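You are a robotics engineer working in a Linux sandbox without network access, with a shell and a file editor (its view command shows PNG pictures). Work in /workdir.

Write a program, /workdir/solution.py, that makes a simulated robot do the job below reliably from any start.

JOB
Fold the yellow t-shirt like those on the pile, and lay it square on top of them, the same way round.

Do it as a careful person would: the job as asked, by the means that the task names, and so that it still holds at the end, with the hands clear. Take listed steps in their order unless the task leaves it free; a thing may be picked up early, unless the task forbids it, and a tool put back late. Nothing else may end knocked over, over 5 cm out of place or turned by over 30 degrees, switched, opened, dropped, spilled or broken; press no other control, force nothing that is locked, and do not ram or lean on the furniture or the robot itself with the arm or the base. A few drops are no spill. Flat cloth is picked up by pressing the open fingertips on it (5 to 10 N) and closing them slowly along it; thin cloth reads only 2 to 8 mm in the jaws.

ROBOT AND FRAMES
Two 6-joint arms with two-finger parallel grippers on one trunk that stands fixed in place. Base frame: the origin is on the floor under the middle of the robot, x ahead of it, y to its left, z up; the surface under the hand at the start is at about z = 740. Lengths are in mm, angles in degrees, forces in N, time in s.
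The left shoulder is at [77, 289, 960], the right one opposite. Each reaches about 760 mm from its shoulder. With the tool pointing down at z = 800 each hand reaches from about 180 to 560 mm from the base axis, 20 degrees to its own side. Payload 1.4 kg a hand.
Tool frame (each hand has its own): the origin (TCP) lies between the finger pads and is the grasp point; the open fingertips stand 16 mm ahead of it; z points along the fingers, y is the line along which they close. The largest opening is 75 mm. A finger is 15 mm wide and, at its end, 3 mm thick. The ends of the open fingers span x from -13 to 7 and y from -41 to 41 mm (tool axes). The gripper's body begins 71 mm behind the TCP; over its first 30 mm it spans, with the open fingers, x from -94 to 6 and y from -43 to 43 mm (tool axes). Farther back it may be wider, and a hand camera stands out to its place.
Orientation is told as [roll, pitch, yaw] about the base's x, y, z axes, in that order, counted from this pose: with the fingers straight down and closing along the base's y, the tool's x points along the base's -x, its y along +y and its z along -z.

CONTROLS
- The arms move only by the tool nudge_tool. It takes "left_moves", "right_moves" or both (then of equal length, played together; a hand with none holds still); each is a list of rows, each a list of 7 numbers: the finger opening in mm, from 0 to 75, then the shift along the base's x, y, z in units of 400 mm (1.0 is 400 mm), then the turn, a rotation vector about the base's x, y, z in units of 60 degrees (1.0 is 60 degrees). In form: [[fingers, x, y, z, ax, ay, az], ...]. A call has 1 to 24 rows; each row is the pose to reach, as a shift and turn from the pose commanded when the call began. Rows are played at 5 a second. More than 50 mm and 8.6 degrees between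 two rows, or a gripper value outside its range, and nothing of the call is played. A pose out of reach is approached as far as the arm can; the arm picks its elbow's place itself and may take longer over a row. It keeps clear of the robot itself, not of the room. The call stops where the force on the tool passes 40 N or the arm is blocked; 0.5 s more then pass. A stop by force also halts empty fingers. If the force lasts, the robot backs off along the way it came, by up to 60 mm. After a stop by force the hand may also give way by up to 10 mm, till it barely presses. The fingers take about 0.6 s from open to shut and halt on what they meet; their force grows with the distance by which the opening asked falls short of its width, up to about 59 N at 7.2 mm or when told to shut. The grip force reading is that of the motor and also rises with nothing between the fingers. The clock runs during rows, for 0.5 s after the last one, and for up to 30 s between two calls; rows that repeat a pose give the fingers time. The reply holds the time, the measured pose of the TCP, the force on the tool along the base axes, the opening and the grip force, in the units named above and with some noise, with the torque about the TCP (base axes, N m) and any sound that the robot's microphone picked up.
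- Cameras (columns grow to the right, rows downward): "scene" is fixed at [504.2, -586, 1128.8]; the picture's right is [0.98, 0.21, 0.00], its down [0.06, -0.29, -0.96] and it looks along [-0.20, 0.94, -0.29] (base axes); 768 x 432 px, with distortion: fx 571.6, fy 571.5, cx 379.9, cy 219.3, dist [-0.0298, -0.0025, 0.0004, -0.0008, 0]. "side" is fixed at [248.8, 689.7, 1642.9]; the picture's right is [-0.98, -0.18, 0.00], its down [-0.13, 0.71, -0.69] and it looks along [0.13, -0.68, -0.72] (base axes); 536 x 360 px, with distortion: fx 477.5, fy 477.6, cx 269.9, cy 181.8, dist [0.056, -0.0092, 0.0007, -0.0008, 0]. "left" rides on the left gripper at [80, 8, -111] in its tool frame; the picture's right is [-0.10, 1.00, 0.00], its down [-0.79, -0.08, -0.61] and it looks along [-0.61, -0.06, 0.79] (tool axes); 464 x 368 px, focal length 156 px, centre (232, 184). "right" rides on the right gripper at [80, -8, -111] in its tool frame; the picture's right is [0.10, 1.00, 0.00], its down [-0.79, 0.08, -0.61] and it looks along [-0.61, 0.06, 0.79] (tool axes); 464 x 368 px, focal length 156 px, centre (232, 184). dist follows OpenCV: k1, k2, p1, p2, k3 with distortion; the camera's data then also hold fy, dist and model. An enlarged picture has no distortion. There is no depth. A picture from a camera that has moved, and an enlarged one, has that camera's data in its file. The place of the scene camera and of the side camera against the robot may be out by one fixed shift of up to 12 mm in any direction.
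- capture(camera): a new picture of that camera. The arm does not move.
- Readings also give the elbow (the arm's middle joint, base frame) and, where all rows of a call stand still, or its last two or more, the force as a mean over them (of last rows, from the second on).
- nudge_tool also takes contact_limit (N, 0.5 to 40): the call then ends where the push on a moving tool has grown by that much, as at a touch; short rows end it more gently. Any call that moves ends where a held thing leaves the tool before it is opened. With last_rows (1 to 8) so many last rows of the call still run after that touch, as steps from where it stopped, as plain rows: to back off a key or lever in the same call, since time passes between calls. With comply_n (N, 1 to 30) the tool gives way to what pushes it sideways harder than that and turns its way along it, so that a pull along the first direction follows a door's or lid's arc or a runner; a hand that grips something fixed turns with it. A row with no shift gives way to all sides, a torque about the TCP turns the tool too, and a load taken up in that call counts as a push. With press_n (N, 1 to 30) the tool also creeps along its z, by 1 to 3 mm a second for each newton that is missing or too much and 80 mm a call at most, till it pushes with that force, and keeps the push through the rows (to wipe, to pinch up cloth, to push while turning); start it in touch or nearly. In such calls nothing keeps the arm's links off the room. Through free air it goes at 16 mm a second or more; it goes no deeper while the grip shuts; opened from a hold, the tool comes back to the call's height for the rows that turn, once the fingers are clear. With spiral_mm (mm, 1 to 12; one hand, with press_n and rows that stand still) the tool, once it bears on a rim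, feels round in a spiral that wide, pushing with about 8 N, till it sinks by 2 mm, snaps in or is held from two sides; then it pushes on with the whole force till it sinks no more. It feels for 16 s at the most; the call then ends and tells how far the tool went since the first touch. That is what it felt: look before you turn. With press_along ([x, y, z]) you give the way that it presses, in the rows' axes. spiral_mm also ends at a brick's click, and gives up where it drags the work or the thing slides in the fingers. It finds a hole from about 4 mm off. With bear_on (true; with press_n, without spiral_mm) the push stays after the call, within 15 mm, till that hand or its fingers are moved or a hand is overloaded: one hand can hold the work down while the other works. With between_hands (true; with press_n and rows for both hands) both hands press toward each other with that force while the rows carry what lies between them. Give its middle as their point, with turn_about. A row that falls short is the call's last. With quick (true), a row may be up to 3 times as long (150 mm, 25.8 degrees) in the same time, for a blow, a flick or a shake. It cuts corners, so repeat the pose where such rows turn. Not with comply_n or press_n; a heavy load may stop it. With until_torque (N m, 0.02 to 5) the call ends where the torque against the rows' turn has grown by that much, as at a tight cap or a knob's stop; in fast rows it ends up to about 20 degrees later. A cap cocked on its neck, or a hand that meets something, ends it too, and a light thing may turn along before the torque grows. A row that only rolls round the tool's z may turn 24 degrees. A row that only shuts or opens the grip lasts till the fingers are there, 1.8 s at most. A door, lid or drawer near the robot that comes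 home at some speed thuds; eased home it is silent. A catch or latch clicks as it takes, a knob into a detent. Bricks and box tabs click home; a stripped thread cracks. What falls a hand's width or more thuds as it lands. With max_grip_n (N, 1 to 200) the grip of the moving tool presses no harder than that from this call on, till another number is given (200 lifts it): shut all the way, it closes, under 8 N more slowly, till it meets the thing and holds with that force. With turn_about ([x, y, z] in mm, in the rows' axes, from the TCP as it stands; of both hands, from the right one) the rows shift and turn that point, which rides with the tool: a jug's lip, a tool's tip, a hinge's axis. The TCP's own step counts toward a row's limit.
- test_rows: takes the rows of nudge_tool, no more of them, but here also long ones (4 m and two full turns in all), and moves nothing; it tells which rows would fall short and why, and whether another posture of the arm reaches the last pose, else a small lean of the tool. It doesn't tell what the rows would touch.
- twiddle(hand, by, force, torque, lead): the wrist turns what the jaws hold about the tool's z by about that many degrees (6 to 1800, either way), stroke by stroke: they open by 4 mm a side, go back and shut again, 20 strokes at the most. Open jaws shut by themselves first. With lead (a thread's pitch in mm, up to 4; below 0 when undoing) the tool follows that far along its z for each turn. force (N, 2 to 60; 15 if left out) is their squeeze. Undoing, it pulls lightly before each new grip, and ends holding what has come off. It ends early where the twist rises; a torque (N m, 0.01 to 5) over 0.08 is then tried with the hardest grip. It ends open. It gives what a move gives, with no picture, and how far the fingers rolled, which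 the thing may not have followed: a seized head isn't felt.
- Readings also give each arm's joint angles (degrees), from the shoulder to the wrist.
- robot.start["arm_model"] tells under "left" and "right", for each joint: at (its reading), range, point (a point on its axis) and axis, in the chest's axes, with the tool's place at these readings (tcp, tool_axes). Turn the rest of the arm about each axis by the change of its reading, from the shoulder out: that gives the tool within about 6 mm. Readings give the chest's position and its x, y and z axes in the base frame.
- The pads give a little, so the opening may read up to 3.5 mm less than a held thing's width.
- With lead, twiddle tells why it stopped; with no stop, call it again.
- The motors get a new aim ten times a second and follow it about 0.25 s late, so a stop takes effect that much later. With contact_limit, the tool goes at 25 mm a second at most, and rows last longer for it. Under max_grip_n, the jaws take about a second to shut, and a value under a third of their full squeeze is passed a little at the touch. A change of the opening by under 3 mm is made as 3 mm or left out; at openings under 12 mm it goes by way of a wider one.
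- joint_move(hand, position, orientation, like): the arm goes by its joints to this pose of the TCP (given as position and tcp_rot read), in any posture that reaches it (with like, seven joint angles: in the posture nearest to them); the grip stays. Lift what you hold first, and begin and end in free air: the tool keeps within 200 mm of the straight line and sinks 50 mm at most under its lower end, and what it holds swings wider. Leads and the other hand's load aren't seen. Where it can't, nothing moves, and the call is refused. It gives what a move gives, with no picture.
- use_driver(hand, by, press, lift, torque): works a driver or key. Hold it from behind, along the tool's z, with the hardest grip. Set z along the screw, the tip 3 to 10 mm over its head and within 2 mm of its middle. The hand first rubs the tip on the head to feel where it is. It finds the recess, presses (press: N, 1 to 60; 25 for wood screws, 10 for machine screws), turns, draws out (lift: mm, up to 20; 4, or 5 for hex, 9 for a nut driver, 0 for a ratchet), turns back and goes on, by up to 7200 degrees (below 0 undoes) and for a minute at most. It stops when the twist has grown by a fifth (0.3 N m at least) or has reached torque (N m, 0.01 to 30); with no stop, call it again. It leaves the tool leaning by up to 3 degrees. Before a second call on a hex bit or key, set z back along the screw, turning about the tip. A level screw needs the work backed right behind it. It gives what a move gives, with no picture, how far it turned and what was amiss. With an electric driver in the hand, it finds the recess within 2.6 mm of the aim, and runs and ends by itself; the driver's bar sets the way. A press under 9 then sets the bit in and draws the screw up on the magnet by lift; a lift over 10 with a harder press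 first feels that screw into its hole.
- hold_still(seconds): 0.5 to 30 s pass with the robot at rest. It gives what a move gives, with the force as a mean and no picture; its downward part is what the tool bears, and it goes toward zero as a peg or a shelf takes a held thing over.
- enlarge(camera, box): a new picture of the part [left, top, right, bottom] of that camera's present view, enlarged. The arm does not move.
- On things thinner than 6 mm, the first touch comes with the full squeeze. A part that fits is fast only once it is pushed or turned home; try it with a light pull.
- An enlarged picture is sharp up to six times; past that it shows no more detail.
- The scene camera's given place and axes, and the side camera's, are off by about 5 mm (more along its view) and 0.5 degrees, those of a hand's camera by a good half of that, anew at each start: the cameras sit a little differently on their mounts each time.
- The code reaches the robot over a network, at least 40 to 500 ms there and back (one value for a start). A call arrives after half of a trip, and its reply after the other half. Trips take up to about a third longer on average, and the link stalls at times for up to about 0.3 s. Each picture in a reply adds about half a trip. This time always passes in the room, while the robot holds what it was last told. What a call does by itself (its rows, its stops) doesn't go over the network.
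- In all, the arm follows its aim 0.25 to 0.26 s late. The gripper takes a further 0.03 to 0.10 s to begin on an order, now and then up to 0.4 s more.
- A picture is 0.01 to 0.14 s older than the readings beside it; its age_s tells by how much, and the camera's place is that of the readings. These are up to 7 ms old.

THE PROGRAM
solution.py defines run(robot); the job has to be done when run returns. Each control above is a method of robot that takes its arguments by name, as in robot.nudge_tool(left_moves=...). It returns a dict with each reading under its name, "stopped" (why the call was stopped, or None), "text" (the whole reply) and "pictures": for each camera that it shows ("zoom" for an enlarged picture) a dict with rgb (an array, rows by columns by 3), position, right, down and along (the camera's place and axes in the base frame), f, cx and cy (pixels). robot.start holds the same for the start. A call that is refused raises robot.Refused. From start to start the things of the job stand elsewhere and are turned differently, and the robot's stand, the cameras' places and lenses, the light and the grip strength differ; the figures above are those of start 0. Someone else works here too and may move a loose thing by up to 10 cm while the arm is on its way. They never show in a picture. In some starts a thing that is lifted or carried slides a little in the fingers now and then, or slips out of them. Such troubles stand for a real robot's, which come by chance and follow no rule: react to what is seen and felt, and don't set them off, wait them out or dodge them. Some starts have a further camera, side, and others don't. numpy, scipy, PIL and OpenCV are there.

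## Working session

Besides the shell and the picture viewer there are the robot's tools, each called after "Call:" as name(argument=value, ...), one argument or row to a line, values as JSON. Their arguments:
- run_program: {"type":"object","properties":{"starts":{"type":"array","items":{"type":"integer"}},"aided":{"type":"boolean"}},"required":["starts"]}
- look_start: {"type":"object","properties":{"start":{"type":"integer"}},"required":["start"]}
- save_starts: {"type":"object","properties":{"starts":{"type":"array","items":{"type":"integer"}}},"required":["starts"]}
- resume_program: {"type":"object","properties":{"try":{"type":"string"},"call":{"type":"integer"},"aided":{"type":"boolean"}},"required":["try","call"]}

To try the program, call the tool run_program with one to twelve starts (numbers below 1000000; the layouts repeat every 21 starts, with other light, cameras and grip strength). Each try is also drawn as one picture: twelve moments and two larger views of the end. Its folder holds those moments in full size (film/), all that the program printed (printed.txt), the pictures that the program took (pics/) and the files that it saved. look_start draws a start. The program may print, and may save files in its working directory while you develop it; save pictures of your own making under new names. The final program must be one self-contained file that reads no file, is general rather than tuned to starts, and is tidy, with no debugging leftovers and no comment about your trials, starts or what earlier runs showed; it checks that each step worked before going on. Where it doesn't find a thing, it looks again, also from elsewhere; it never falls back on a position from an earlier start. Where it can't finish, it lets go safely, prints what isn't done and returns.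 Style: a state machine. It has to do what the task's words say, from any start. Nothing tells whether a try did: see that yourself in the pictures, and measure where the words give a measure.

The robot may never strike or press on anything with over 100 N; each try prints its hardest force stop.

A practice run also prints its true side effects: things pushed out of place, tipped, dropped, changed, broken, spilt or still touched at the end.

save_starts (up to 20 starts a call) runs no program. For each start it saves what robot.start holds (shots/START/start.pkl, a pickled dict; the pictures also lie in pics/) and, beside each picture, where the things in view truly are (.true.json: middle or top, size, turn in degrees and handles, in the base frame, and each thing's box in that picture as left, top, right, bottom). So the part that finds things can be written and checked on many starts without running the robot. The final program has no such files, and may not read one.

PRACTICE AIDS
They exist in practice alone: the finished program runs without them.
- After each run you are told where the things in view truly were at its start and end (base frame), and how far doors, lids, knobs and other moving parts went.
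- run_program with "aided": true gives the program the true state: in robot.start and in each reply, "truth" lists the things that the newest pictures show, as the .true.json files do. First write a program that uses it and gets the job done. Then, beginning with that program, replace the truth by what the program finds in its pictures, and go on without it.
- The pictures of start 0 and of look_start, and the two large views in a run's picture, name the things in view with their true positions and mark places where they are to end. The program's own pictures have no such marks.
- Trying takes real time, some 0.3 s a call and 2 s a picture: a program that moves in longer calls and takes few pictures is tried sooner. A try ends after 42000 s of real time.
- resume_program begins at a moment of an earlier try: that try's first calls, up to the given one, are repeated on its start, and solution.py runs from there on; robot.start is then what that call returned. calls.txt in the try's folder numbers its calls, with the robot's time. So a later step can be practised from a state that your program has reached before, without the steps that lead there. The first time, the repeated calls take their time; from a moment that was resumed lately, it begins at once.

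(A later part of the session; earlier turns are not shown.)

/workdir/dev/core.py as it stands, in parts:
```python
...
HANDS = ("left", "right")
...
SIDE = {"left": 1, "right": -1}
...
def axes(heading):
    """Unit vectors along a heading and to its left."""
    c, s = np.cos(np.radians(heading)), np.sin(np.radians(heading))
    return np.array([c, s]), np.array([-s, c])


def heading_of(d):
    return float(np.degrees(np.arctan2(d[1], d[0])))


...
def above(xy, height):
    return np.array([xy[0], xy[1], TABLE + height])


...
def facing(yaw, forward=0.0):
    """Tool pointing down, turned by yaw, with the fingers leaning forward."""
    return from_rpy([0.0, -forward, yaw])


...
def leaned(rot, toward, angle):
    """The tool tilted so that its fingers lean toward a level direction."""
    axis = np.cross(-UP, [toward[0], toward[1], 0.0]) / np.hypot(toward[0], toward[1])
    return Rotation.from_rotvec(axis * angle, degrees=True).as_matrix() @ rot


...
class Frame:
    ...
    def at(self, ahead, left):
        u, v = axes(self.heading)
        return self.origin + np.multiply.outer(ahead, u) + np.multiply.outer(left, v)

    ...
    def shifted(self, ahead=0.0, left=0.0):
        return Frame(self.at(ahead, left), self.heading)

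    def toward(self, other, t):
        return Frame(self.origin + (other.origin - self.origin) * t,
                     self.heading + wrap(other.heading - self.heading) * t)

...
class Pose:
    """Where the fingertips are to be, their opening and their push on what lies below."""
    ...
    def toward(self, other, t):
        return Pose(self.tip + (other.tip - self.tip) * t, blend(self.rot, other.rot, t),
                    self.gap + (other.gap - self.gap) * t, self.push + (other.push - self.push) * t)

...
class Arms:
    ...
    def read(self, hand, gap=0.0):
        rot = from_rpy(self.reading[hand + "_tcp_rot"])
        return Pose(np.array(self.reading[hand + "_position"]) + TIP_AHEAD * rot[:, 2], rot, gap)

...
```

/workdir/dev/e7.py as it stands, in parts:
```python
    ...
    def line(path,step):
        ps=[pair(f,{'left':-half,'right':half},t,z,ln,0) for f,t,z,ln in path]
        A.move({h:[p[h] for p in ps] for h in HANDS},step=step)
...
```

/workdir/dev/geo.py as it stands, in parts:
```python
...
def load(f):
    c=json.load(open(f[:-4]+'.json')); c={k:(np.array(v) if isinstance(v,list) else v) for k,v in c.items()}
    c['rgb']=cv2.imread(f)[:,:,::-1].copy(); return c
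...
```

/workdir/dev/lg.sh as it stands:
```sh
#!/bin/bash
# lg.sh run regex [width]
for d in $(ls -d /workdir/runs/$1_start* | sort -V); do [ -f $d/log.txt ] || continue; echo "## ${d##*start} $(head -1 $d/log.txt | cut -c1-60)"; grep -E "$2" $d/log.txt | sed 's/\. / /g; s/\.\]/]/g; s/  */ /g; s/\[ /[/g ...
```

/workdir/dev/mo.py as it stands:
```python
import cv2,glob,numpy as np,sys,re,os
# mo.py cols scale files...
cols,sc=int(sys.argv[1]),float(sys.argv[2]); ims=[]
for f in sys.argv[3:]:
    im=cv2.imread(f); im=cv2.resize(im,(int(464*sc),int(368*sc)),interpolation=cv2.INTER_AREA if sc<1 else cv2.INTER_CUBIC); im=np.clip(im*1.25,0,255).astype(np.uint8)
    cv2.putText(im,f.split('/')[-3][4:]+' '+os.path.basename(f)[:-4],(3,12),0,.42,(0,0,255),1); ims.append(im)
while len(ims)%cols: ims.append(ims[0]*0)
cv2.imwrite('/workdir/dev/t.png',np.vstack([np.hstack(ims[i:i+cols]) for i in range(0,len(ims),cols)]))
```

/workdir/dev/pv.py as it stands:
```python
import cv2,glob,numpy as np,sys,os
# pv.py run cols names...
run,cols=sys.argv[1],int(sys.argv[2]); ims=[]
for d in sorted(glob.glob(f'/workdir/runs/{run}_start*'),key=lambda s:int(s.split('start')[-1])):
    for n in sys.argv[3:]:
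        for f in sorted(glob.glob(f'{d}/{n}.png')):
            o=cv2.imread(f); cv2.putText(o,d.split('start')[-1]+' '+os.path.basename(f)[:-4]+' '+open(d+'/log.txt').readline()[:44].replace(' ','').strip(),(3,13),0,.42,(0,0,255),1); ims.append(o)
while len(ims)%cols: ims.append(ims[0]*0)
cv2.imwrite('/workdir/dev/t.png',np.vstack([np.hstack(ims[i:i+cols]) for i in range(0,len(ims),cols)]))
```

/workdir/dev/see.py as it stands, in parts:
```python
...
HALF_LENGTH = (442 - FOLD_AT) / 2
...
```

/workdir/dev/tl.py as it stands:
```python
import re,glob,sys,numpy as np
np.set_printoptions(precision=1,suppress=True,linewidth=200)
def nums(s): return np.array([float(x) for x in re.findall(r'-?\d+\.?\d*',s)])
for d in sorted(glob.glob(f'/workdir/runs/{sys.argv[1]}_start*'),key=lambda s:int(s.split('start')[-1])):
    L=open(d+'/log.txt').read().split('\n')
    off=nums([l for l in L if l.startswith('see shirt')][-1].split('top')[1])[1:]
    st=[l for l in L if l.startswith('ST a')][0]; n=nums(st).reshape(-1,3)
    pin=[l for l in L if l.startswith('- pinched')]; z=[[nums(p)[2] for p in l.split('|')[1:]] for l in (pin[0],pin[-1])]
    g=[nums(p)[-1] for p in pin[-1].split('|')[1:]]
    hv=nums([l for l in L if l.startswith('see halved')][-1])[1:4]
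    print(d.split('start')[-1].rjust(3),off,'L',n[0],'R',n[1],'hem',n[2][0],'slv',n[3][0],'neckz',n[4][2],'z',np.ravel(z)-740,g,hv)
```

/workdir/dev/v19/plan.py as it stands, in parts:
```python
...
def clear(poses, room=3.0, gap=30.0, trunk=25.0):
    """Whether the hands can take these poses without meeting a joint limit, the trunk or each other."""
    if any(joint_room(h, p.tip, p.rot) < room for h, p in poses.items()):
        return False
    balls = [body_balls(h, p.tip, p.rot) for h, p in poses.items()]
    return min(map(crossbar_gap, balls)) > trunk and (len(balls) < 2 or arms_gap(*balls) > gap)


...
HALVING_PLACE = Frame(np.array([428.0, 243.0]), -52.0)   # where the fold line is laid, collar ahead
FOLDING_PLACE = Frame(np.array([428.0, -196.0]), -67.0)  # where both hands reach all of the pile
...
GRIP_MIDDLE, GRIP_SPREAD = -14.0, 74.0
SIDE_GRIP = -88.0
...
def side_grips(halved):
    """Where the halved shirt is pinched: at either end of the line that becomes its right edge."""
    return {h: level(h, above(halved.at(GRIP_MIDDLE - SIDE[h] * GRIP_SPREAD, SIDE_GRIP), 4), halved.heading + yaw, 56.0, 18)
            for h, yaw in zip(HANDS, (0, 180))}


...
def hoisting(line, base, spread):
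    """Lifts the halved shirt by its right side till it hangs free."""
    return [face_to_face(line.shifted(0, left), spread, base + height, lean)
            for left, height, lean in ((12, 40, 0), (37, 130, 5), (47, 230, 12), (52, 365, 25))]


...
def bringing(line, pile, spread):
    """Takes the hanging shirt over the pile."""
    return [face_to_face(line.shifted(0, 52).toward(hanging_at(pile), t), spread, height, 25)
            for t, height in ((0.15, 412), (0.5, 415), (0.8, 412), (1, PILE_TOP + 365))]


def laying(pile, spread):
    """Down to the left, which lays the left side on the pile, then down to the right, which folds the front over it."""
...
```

```bash
cd /workdir; dev/lg.sh 022 '^(ST|ON|TROUBLE|STOP|FAILED)' 300; python3 dev/tl.py 022; python3 dev/pv.py 022 5 fold
```

```text
## 0 0
ST a L [-68 -105 352] R [79 -108 364] hemL [112 -156 121] slvL [42 -89 47] neck [112 -107 301] c [11 -106 256] hemR [107 -139 325] slvR [8 -144 236]
ON pile err (0 -0 -1) stack (5 -0 -3) print (2 -2 -5) 0.84 over 4 own [96 -18 94 -50 13 40 25 -39] cor [98 -84 112 63 -75 90 -102 -83] neck [95 -10] c [-6 -1] 797.0 top 830.0
## 2 2
ST a L [-64 -102 356] R [82 -106 367] hemL [100 -137 122] slvL [22 -82 54] neck [109 -100 302] c [6 -104 264] hemR [85 -112 336] slvR [11 -131 235]
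ON pile err (1 3 -0) stack (-1 3 -1) print (-5 9 0) 0.78 over 4 own [88 -11 74 -48 7 55 4 -31] cor [93 -86 106 75 -106 80 -107 -82] neck [92 2] c [-12 4] 796.0 top 820.0
## 3 3
ST a L [-64 -104 353] R [75 -105 364] hemL [96 -129 124] slvL [20 -82 52] neck [112 -106 298] c [4 -102 265] hemR [80 -113 320] slvR [17 -131 237]
ON pile err (-0 2 0) stack (-0 2 -1) print (5 14 3) 0.97 over 4 own [87 1 69 -36 19 39 -4 -15] cor [89 -93 94 92 -105 82 -106 -79] neck [101 3] c [-8 1] 796.0 top 822.0
## 4 4
ST a L [-62 -103 358] R [81 -102 367] hemL [87 -128 117] slvL [7 -89 52] neck [101 -94 297] c [-1 -106 261] hemR [88 -100 330] slvR [23 -140 239]
ON pile err (1 6 0) stack (-9 6 -1) print (-19 15 3) 0.73 over 16 own [74 -20 69 -39 2 46 -17 -18] cor [87 -80 90 80 -118 62 -114 -82] neck [76 11] c [-21 -1] 798.0 top 825.0
## 5 5
ST a L [-67 -100 354] R [82 -101 364] hemL [104 -122 115] slvL [26 -59 52] neck [115 -96 297] c [10 -95 259] hemR [119 -122 322] slvR [23 -131 239]
ON pile err (-1 7 0) stack (-2 7 -1) print (-4 17 5) 0.76 over 8 own [91 -19 97 -33 12 40 -4 -3] cor [89 -81 84 83 -104 59 -104 -76] neck [90 7] c [-9 -2] 800.0 top 834.0
## 7 7
ST a L [-67 -107 352] R [78 -107 367] hemL [105 -136 113] slvL [35 -95 47] neck [109 -104 300] c [7 -105 258] hemR [104 -139 341] slvR [25 -142 238]
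ON pile err (1 -0 -1) stack (-4 -1 -2) print (-3 11 0) 0.78 over 6 own [84 -7 85 -68 10 37 12 -34] cor [90 -91 103 80 -116 83 -104 -82] neck [92 6] c [-11 4] 796.0 top 817.0
## 11 11
ST a L [-61 -101 355] R [86 -103 366] hemL [79 -112 108] slvL [-0 -62 50] neck [107 -89 288] c [7 -96 260] hemR [126 -125 341] slvR [31 -119 244]
ON pile err (4 4 0) stack (12 5 -1) print (-1 21 3) 0.63 over 16 own [69 -17 109 -58 24 43 -15 -26] cor [108 -91 108 79 -74 93 -98 -76] neck [92 13] c [-7 5] 797.0 top 832.0
## 13 13
ST a L [-65 -103 354] R [80 -102 366] hemL [110 -123 136] slvL [40 -79 56] neck [116 -87 307] c [13 -98 266] hemR [88 -113 307] slvR [33 -128 236]
ON pile err (-1 4 0) stack (-6 3 -1) print (3 17 2) 0.93 over 18 own [94 12 72 -19 22 43 10 -6] cor [88 -88 93 105 -109 88 -105 -77] neck [92 7] c [-7 10] 795.0 top 817.0
## 15 15
ST a L [-60 -109 354] R [86 -107 365] hemL [109 -124 117] slvL [21 -82 50] neck [107 -95 299] c [5 -100 258] hemR [116 -129 324] slvR [17 -136 239]
ON pile err (3 -1 0) stack (-8 -1 -1) print (-14 6 -0) 0.78 over 14 own [80 -18 94 -39 -2 41 -10 -24] cor [87 -88 94 77 -109 81 -116 -70] neck [80 2] c [-21 2] 798.0 top 833.0
## 20 20
ST a L [-67 -106 351] R [77 -106 365] hemL [105 -117 120] slvL [19 -65 46] neck [99 -104 294] c [4 -100 256] hemR [106 -128 323] slvR [15 -132 236]
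ON pile err (-2 -1 1) stack (-10 -1 -1) print (-10 4 -5) 0.78 over 12 own [81 -17 94 -36 10 43 -10 -40] cor [94 -94 102 73 -107 72 -116 -76] neck [84 3] c [-17 -1] 797.0 top 831.0
  0 [-0.1 -1.7  3.  -2.   3.4  0. ] L [ -68. -105.  352.] R [  79. -108.  364.] hem 112.0 slv 42.0 neckz 301.0 z [1. 3. 6. 5.] [np.float64(7.0), np.float64(4.1)] [494. 164. -50.]
  2 [-0.1 -0.  -0.8  1.5  0.2 -0.6] L [ -64. -102.  356.] R [  82. -106.  367.] hem 100.0 slv 22.0 neckz 302.0 z [-1.  2.  6.  6.] [np.float64(8.4), np.float64(4.6)] [489. 164. -49.]
  3 [-0.9  1.7 -3.3  2.2  1.6 -3.8] L [ -64. -104.  353.] R [  75. -105.  364.] hem 96.0 slv 20.0 neckz 298.0 z [-1. -1.  5.  5.] [np.float64(7.3), np.float64(6.0)] [482. 172. -51.]
  4 [ 3.5  1.1 -0.7 -1.  -1.  -0.4] L [ -62. -103.  358.] R [  81. -102.  367.] hem 87.0 slv 7.0 neckz 297.0 z [-1.  1.  6.  5.] [np.float64(6.8), np.float64(6.9)] [494. 156. -50.]
  5 [-0.9  0.8  1.1  3.4 -0.6  3.7] L [ -67. -100.  354.] R [  82. -101.  364.] hem 104.0 slv 26.0 neckz 297.0 z [0. 2. 5. 4.] [np.float64(3.8), np.float64(5.2)] [488. 162. -49.]
  7 [-1.5 -0.7  0.7 -1.8  1.2 -0.2] L [ -67. -107.  352.] R [  78. -107.  367.] hem 105.0 slv 35.0 neckz 300.0 z [1. 2. 6. 5.] [np.float64(7.7), np.float64(6.2)] [492. 158. -51.]
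 11 [ 0.8  0.3  0.2  2.2  0.4 -2.2] L [ -61. -101.  355.] R [  86. -103.  366.] hem 79.0 slv -0.0 neckz 288.0 z [2. 3. 6. 3.] [np.float64(4.6), np.float64(7.0)] [489. 158. -52.]
 13 [ 0.4  0.7 -4.5 -0.2  1.6 -1.7] L [ -65. -103.  354.] R [  80. -102.  366.] hem 110.0 slv 40.0 neckz 307.0 z [-2.  0.  6.  5.] [np.float64(6.9), np.float64(8.0)] [487. 171. -50.]
 15 [-3.1  0.6  0.3 -1.4  0.4  0.1] L [ -60. -109.  354.] R [  86. -107.  365.] hem 109.0 slv 21.0 neckz 299.0 z [-1.  1.  7.  3.] [np.float64(8.2), np.float64(4.4)] [491. 153. -53.]
 20 [-3.  -2.3  0.3  0.4 -1.4  1.5] L [ -67. -106.  351.] R [  77. -106.  365.] hem 105.0 slv 19.0 neckz 294.0 z [2. 1. 5. 5.] [np.float64(6.6), np.float64(4.6)] [496. 157. -49.]
```

View /workdir/dev/t.png

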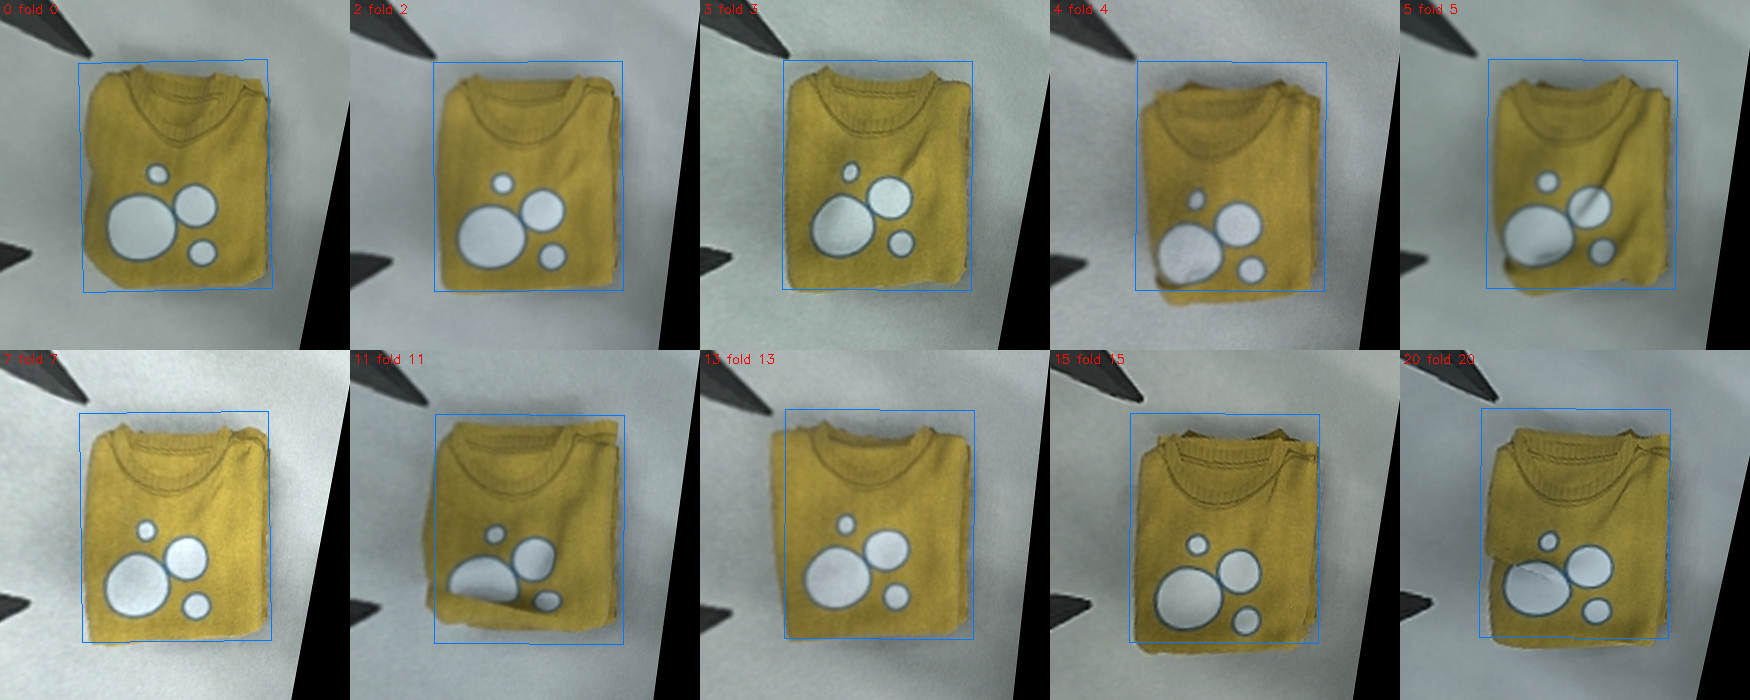

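```bash
cd /workdir; cat runs/022_start11/log.txt | cut -c1-220; cat runs/022_start11/calls.txt | tail -25 | cut -c1-120; ls runs/022_start11/pics; python3 dev/mo.py 5 0.75 $(for s in 7 2 5 11 20; do echo runs/022_start$s/./held_left.png; done) $(for s in 7 2 5 11 20; do echo runs/022_start$s/./held_right.png; done)
```

```text
11
== survey
see shirt #3 (502 156 22) 0.82 1.00 corners [-225.  169. -226. -164.  119. -252.  122.  253.] neck [209.   0.] top 748.0 [ 0.6  0.6  0.3  2.5  0.2 -2.5]
== grip_shirt
see shirt #6 (503 156 23) 0.36 1.00 moved (1 -1 1) corners [-224.  172. -228. -161.  116. -252.  123.  253.] neck [208.  -1.] top 748.0 [ 0.8  0.3  0.2  2.2  0.4 -2.2]
- pressed #8 t=16.9 w44 | l [445. 291. 741.] e[-4. -0. -4.] F[ 1. -0. 10.] g40.0 | r [558.  22. 739.] e[-1. -1. -7.] F[2. 1. 9.] g40.0
- pinched #10 t=24.3 w181 | l [448. 288. 742.] e[-1. -2. -3.] F[-1.  0.  4.] g3.8 | r [557.  25. 743.] e[-2.  2. -3.] F[-6. -2.  2.] g2.6
== halve
- opening #13 t=39.1 w251 | l [543. 331. 753.] e[-0. -3.  1.] F[-12.  -3.   1.] g3.5 | r [315. 150. 753.] e[ 3. -3.  1.] F[1. 0. 5.] g2.3
== draw_pile
see pile #17 (546 -257 13) 0.82 1.00 moved (7 3 1) true (-5 11 -4) (-7 2 -1)
see pile #19 (543 -254 14) 0.78 0.98 moved (-2 4 0) true (-3 7 -5) (-4 -2 -2)
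- pressed #21 t=54.8 w63 | r [ 542. -258.  773.] e[ -8.  -2. -12.] F[ 0. -1.  5.] g75.1
== draw_pile
see pile #25 (457 -196 7) 0.90 0.96 moved (27 12 31) true (-3 3 -4) (-5 -3 -1)
see pile #27 (456 -202 7) 0.74 1.00 moved (-2 -5 0) true (-1 8 -4) (-3 2 -1)
- pressed #29 t=72.5 w36 | l [ 409. -131.  774.] e[ -9.   6. -12.] F[-1. -1. 12.] g0.0 | r [ 499. -258.  772.] e[ -8.  -0. -13.] F[0. 1. 9.] g0.0
== draw_pile
see pile #33 (413 -204 -57) 0.88 0.98 moved (1 -17 10) true (-8 -3 -2) (-4 -5 0)
see pile #35 (412 -207 -60) 0.80 0.88 moved (2 -3 -3) true (-10 -1 1) (-6 -2 3)
- pressed #37 t=92.6 w45 | l [ 404. -126.  775.] e[ -7.   2. -11.] F[-1. -0.  6.] g0.0 | r [ 414. -279.  776.] e[-10.  -1. -11.] F[0. 0. 5.] g0.0
== draw_pile
see pile #41 (419 -200 -62) 0.88 0.98 moved (-0 -10 5) true (-7 -4 -1) (-4 -4 -0)
== grip_halved
see halved shirt #43 (487 168 -50) 0.75 0.87 moved (-3 0 2) corners [  81.  172.  106. -144.   -7. -174.   34.  177.] neck [98.  4.] top 764.0
see halved shirt #46 (489 158 -52) 0.75 0.87 moved (8 -5 -2) corners [  68.  179.  101. -136.  -11. -169.   20.  183.] neck [89. 12.] top 764.0
- pressed #48 t=116.9 w84 | l [361. 173. 745.] e[-7.  2. -2.] F[-2.  1. 13.] g55.4 | r [454.  53. 740.] e[-3. -2. -5.] F[-2. -2. 11.] g56.0
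- pinched #50 t=124.0 w189 | l [368. 171. 746.] e[-1.  0. -1.] F[-3.  2.  7.] g4.6 | r [457.  56. 743.] e[ 0.  1. -3.] F[-3. -2.  4.] g7.0
ST a L [ -61. -101.  355.] R [  86. -103.  366.] hemL [  79. -112.  108.] slvL [ -0. -62.  50.] neck [107. -89. 288.] c [  7. -96. 260.] hemR [ 126. -125.  341.] slvR [  31. -119.  244.]
- opening #57 t=142.8 w462 | l [ 314. -157.  797.] e[4. 1. 3.] F[-0. -1.  3.] g4.6 | r [ 388. -289.  797.] e[5. 4. 3.] F[ 6. -0. -0.] g6.7
see pile #61 (423 -206 -63) 0.72 0.61 moved (8 1 -1) true (-15 -5 -0) (-12 -5 1)
ON pile err (4 4 0) stack (12 5 -1) print (-1 21 3) 0.63 over 16 own [ 69. -17. 109. -58.  24.  43. -15. -26.] cor [108. -91. 108.  79. -74.  93. -98. -76.] neck [92. 13.] c [-7.  5.] 797.0 top 832.0
- end #63 t=162.3 w161 | l [ 447. -129.  972.] e[-1. -2.  2.] F[-7.  8. -3.] g72.5 | r [ 329. -331.  977.] e[-1. -1. -3.] F[6. 1. 3.] g75.1
39 96.6 s nudge_tool
40 101.2 s nudge_tool
41 101.5 s capture
42 104.8 s nudge_tool
43 105.2 s capture
44 111.7 s nudge_tool
45 112.0 s capture
46 112.5 s capture
47 115.0 s nudge_tool
48 116.9 s nudge_tool
49 122.8 s nudge_tool
50 124.0 s nudge_tool
51 128.7 s nudge_tool
52 133.9 s nudge_tool
53 134.2 s capture
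54 138.3 s nudge_tool
55 142.8 s nudge_tool
56 143.1 s capture
57 143.6 s capture
58 149.7 s nudge_tool
59 151.5 s nudge_tool
60 156.8 s nudge_tool
61 157.1 s capture
62 162.3 s nudge_tool
63 162.6 s capture
000_left.json
000_left.png
000_right.json
000_right.png
000_scene.json
000_scene.png
000_side.json
000_side.png
002_left.json
002_left.png
003_right.json
003_right.png
006_left.json
006_left.png
007_right.json
007_right.png
023_right.json
023_right.png
025_right.json
025_right.png
033_right.json
033_right.png
036_right.json
036_right.png
044_right.json
044_right.png
047_right.json
047_right.png
055_right.json
055_right.png
057_left.json
057_left.png
060_left.json
060_left.png
061_right.json
061_right.png
070_side.json
070_side.png
074_left.json
074_left.png
075_right.json
075_right.png
080_right.json
080_right.png
083_left.json
083_left.png
```

View /workdir/dev/t.png

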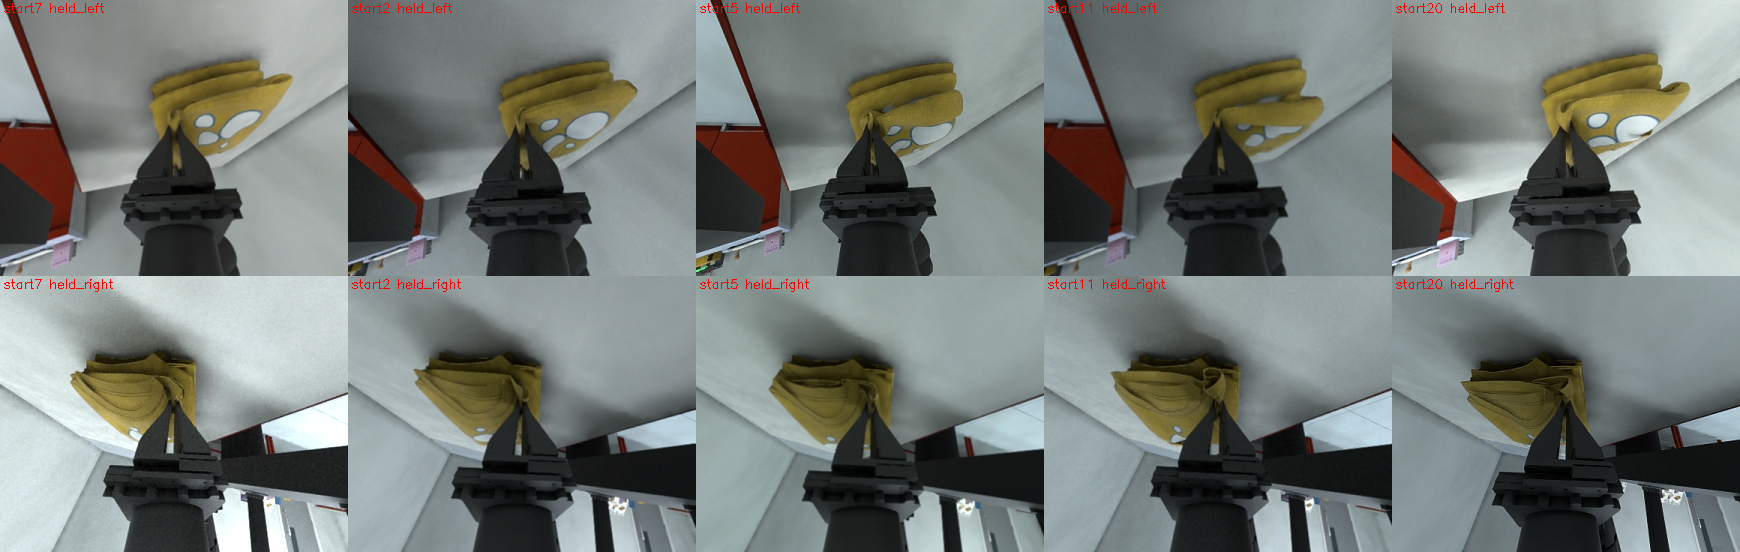

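```bash
cd /workdir; cat > dev/hs.py <<'E'
import cv2,glob,numpy as np,sys,json
run=sys.argv[1]; ims=[]
for s in sys.argv[2:]:
    f=sorted(glob.glob(f'/workdir/runs/{run}_start{s}/pics/*_side.png'))[-1]; im=cv2.imread(f); c=json.load(open(f[:-3]+'json'))
    d=np.array([390,-220,980.])-c['position']; x=d@np.array([c['right'],c['down'],c['along']]).T; u,v=int(c['cx']+c['f']*x[0]/x[2]),int(c['cy']+c['f']*x[1]/x[2])
    im=cv2.copyMakeBorder(im,100,100,100,100,0)[v+100-75:v+100+85,u+100-60:u+100+60]; im=cv2.resize(im,None,fx=2.8,fy=2.8,interpolation=cv2.INTER_CUBIC); cv2.putText(im,s,(3,14),0,.5,(0,0,255),1); ims.append(im)
while len(ims)%5: ims.append(ims[0]*0)
cv2.imwrite('/workdir/dev/t.png',np.vstack([np.hstack(ims[i:i+5]) for i in range(0,len(ims),5)]))
E
python3 dev/hs.py 022 7 2 3 13 0 15 20 5 11 4
```

```text
Traceback (most recent call last):
  File "/workdir/dev/hs.py", line 8, in <module>
    cv2.imwrite('/workdir/dev/t.png',np.vstack([np.hstack(ims[i:i+5]) for i in range(0,len(ims),5)]))
                                                ~~~~~~~~~^^^^^^^^^^^^
ValueError: all the input array dimensions except for the concatenation axis must match exactly, but along dimension 0, the array at index 0 has size 448 and the array at index 3 has size 370
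```

View /workdir/dev/t.png

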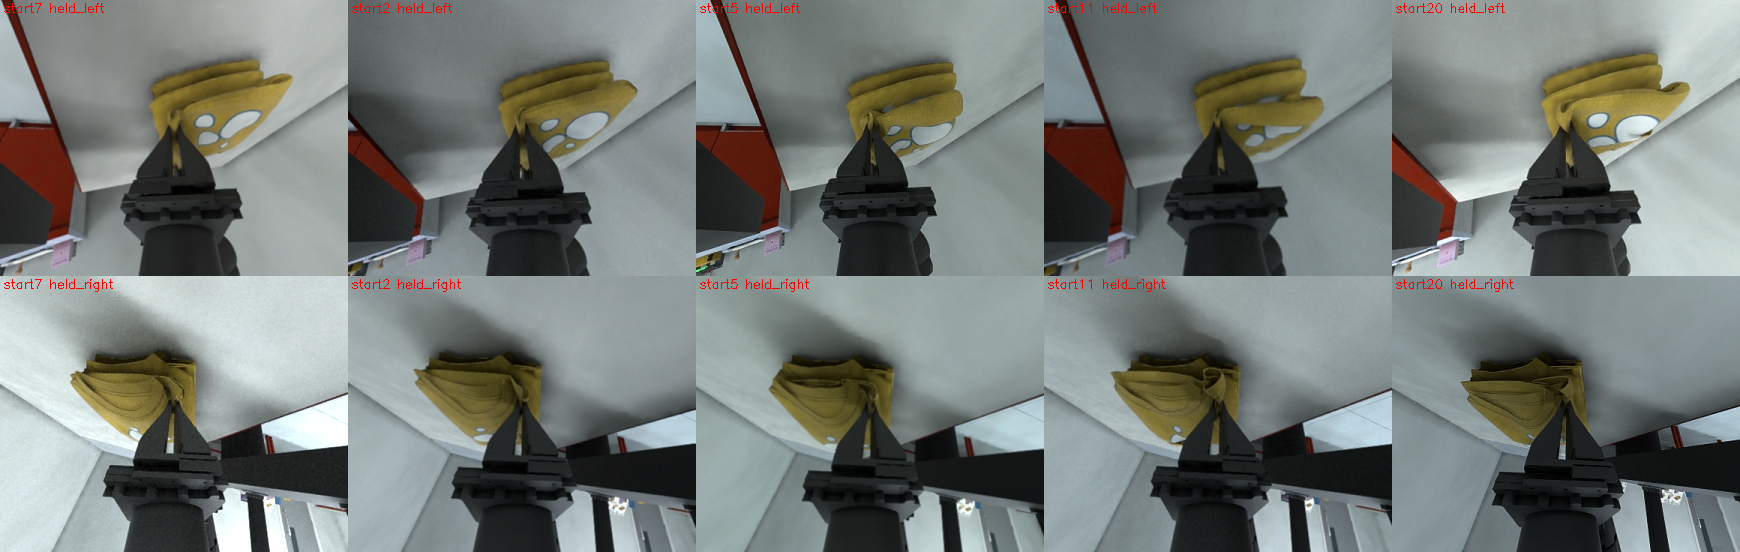

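```bash
cd /workdir; sed -i 's/cv2.copyMakeBorder(im,100,100,100,100,0)\[v+100-75:v+100+85,u+100-60:u+100+60\]/cv2.copyMakeBorder(im,300,300,300,300,0)[v+300-75:v+300+85,u+300-60:u+300+60]/' dev/hs.py; python3 dev/hs.py 022 7 2 3 13 0 15 20 5 11 4
```

```text
(no output)
```

View /workdir/dev/t.png

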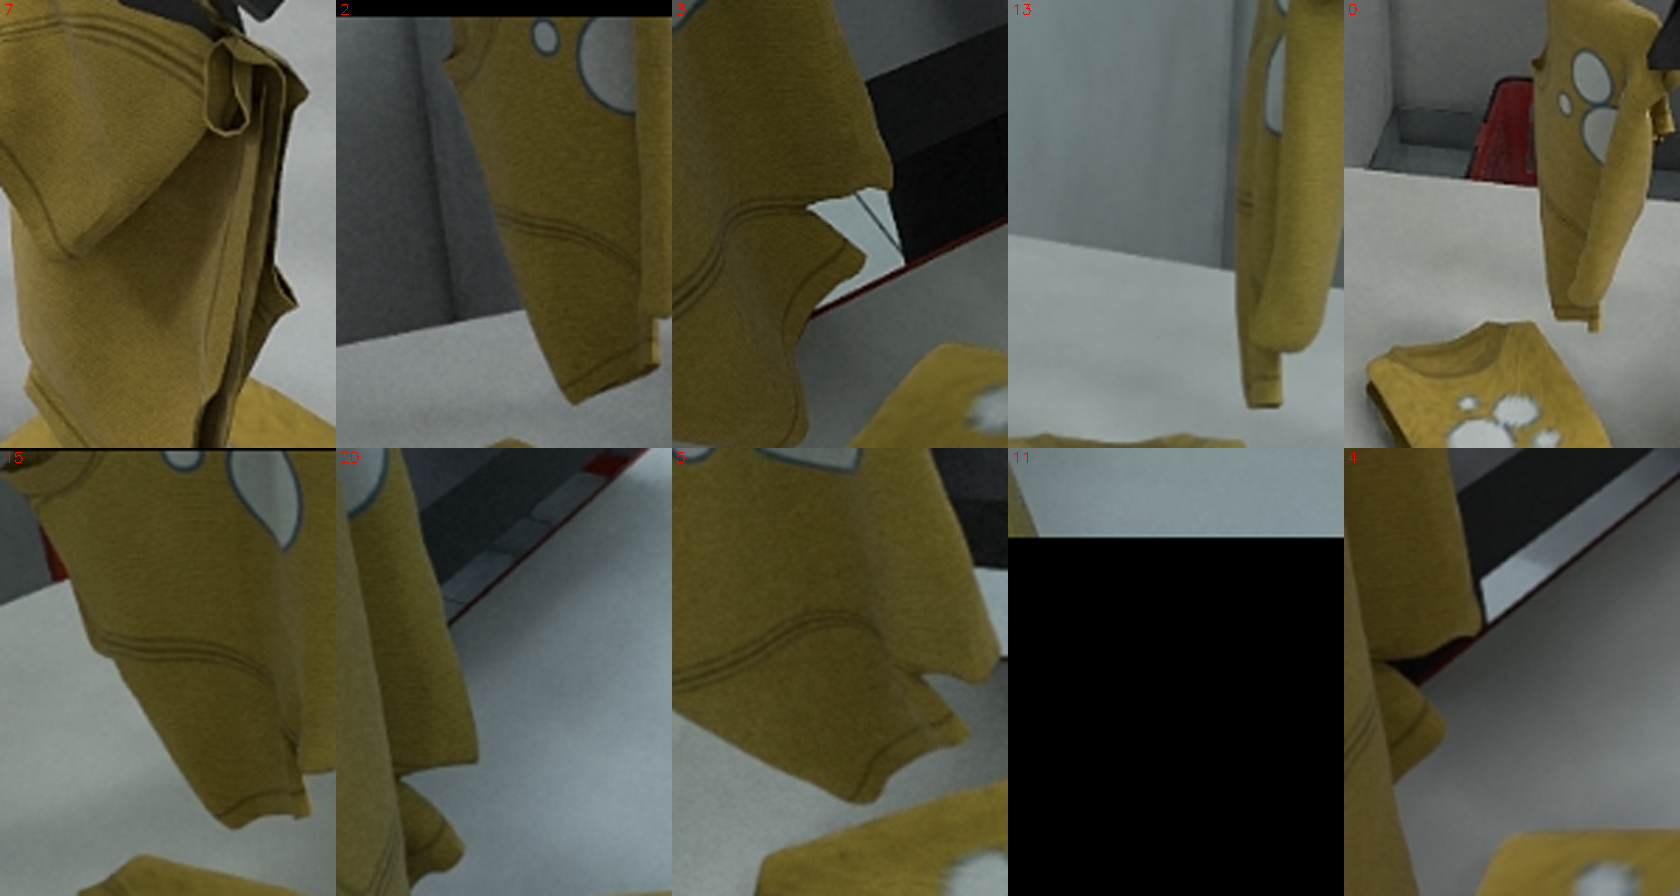

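```bash
cd /workdir; python3 - <<'E'
import cv2,glob,numpy as np
ims=[]
for s in (0,2,15,5,3,20,11,4,13):
    f=sorted(glob.glob(f'/workdir/runs/022_start{s}/pics/*_side.png'))[-1]; im=cv2.imread(f); im=cv2.resize(im,(560,400)); im=np.clip(im*1.3,0,255).astype(np.uint8); cv2.putText(im,str(s),(3,14),0,.5,(0,0,255),1); ims.append(im)
cv2.imwrite('dev/t.png',np.vstack([np.hstack(ims[i:i+3]) for i in (0,3,6)]))
E
python3 - <<'E'
for f in ('core','see','plan'): exec(open(f'/workdir/dev/{f}.py').read())
def lean(p,line):
    z=p.rot[:,2]; u,v=axes(line.heading); return round(np.degrees(np.arctan2(z[:2]@u,-z[2]))),round(np.degrees(np.arctan2(z[:2]@v,-z[2]))), round(heading_of(p.rot[:,1])-line.heading)
H=HALVING_PLACE.shifted(HALF_LENGTH-8); L=H.shifted(GRIP_MIDDLE,SIDE_GRIP)
print([lean(p,H) for p in side_grips(H).values()])
for st in hoisting(L,0,76): print('hoist',[lean(p,H) for p in st.values()])
P=FOLDING_PLACE
print([lean(p,P) for p in bringing(L,P,76)[-1].values()])
for leg in laying(P,76):
    for st in leg: print('lay',[lean(p,P) for p in st.values()])
E
```

```text
[(18, 0, 90), (-33, 11, -106)]
hoist [(20, 0, 90), (-21, 10, -90)]
hoist [(20, 5, 90), (-22, 21, -90)]
hoist [(20, 12, 90), (-25, 32, -91)]
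hoist [(22, 25, 90), (-31, 49, -91)]
[(60, 46, 110), (-8, 39, -100)]
lay [(42, 37, 104), (-13, 24, -90)]
lay [(31, 31, 97), (-15, 22, -90)]
lay [(28, 25, 95), (-15, 18, -90)]
lay [(23, 17, 91), (-19, 15, -90)]
lay [(21, 15, 90), (-21, 15, -94)]
lay [(21, 15, 90), (-21, 15, -97)]
```

View /workdir/dev/t.png

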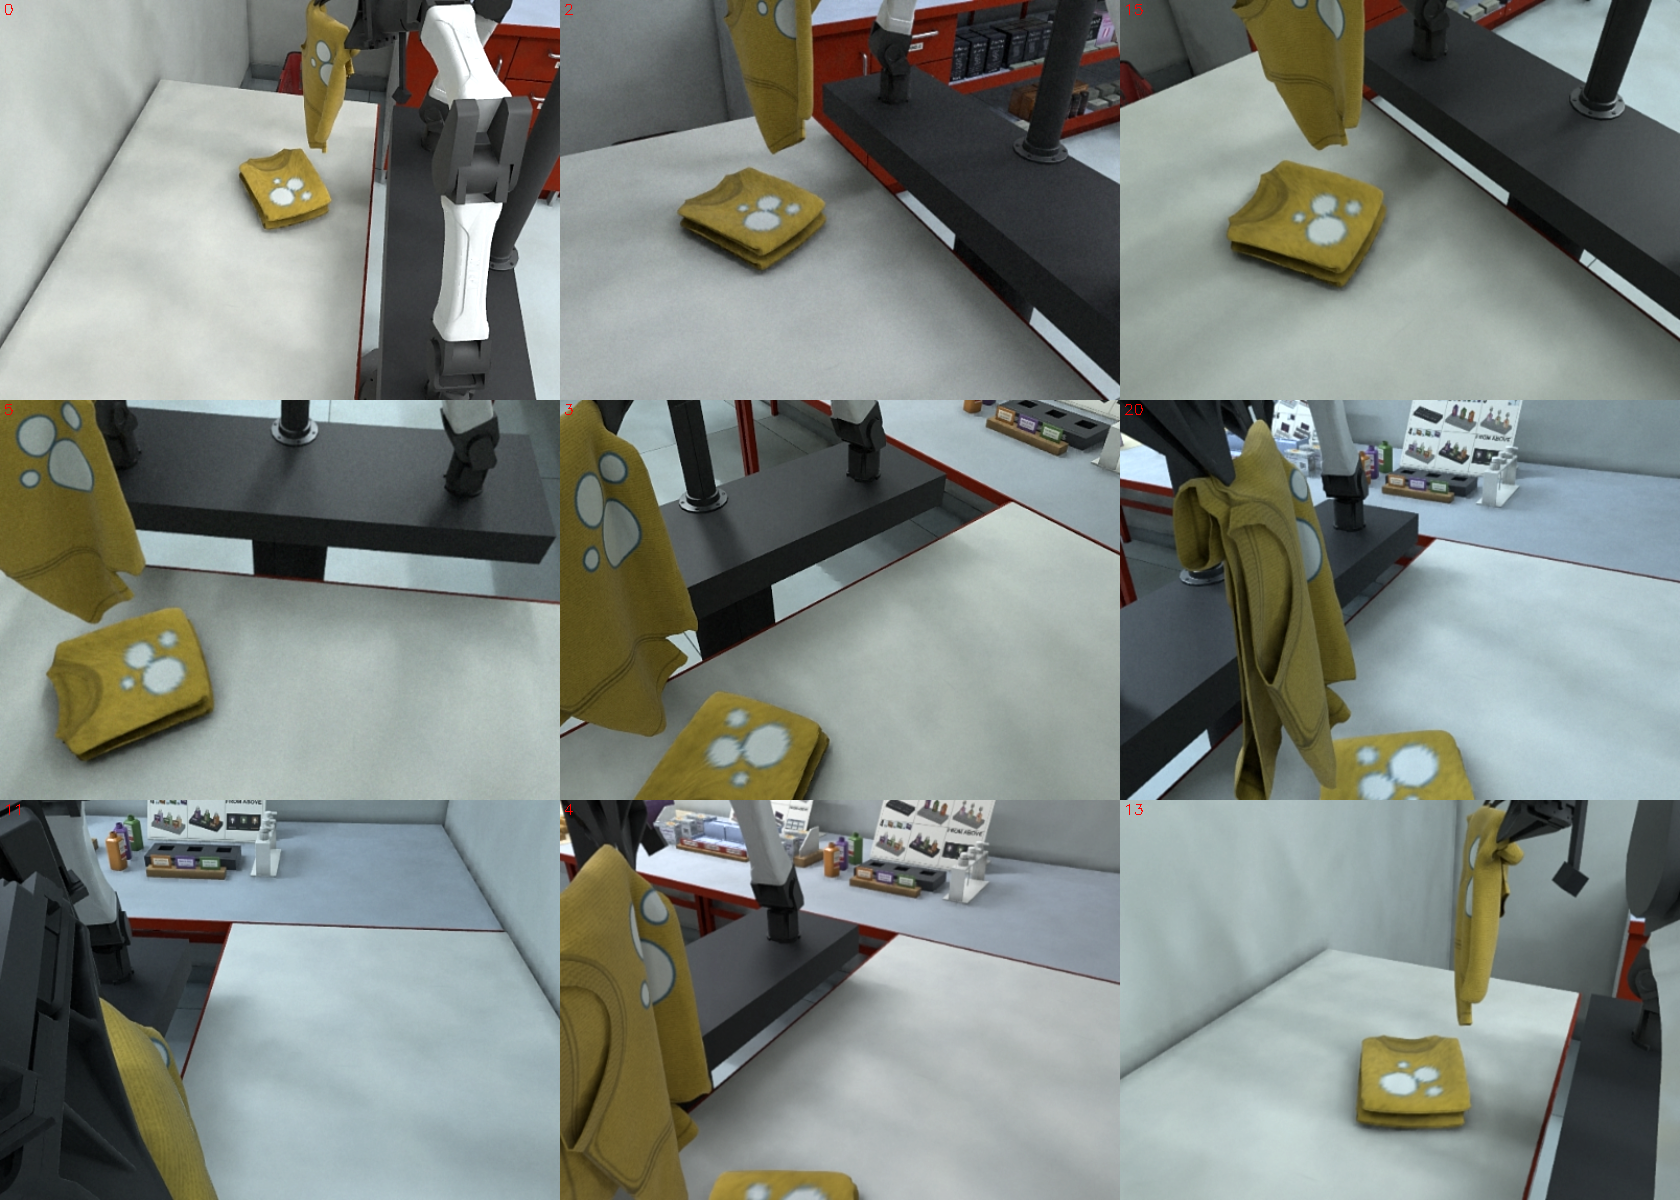

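```bash
cd /workdir; cat > dev/r1.py <<'E'
for f in ('core','see','plan'): exec(open(f'/workdir/dev/{f}.py').read())
H=HALVING_PLACE.shifted(HALF_LENGTH-8); L=H.shifted(GRIP_MIDDLE,SIDE_GRIP); P=FOLDING_PLACE
def pose(h,line,height,a,lean,spread=76):
    return Pose(above(line.at(-SIDE[h]*spread,0),height),leaned(facing(line.heading+(0 if h=='left' else 180),a),axes(line.heading)[1],lean),0)
def rng(h,line,height,a):
    ok=[l for l in range(-30,95,5) if clear({h:pose(h,line,height,a,l)},room=4)]
    return f'{ok[0]:3d}..{ok[-1]:<3d}' if ok else '   --   '
S=[('pinch',L,4),('h1',L.shifted(0,37),130),('h2',L.shifted(0,47),230),('h3',L.shifted(0,52),345)]
hang=P.shifted(GRIP_MIDDLE+20,-65)
S+=[('b%.1f'%t,L.shifted(0,52).toward(hang,t),375) for t in (.3,.6)]
S+=[('lay %d'%l,P.shifted(GRIP_MIDDLE+ld,l),42+z) for l,z,ld in ((-105,365,25),(-65,328,20),(0,263,20),(108,162,12),(16,99,7),(-76,12,2))]
for h in HANDS:
    print(h,*[f'{a:8d}' for a in (15,20,25,30,35,40,45,50)])
    for n,l,z in S: print(n.ljust(9),*[rng(h,l,z,a) for a in (15,20,25,30,35,40,45,50)])
E
python3 dev/r1.py
```

```text
left       15       20       25       30       35       40       45       50
pinch     -30..55  -30..50  -30..45  -30..45  -30..40  -30..35  -30..30  -30..25 
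h1        -30..80  -30..80  -30..75  -30..75  -30..70  -30..70  -30..60  -30..50 
h2        -15..90  -20..85  -25..85  -30..85  -30..85  -30..85  -30..80  -30..75 
h3         15..90   10..90    5..90    0..90  -10..90  -15..90  -20..90  -30..90 
b0.3       35..90   25..90   15..90    5..90   -5..90  -20..90  -30..90  -30..90 
b0.6       60..85   50..90   35..90   25..90   10..90  -15..90  -30..90  -30..90 
lay -105     --       --     90..90   80..90   75..90   65..90   55..90   40..90 
lay -65      --     85..90   80..90   70..90   60..90   50..90   30..90   10..90 
lay 0      80..90   70..90   60..90   45..90   35..90   20..90    0..90  -30..90 
lay 108    55..90   45..90   35..90   25..90   15..90    5..90  -10..90  -25..90 
lay 16     35..85   15..85    0..85  -15..80  -30..80  -30..80  -30..80  -30..80 
lay -76   -10..40  -30..40  -30..45  -30..45  -30..45  -30..40  -30..40  -30..35 
right       15       20       25       30       35       40       45       50
pinch      10..70   10..70   10..75   10..75   10..75   10..75   10..80   15..80 
h1         20..85   20..85   20..85   20..85   25..90   25..90   25..90   25..90 
h2         35..90   35..90   35..90   35..90   35..90   35..90   35..90   40..90 
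h3         50..90   50..90   50..90   50..90   50..90   50..90   50..90   55..90 
b0.3       40..90   40..90   40..90   40..90   40..90   40..90   40..90   45..90 
b0.6       30..90   30..90   30..90   35..90   35..90   70..90   80..90   85..90 
lay -105   85..90   90..90     --       --       --       --       --       --   
lay -65    75..90   80..90   85..90   90..90     --       --       --       --   
lay 0      20..90   65..90   75..90   80..90   85..90     --       --       --   
lay 108    15..90   20..90   20..90   60..90   70..90   75..90   85..90     --   
lay 16     -5..75   -5..80    0..80   75..80   80..85   85..85     --       --   
lay -76   -30..5   -25..-5  -25..-15    --       --       --     85..85   85..85 
```

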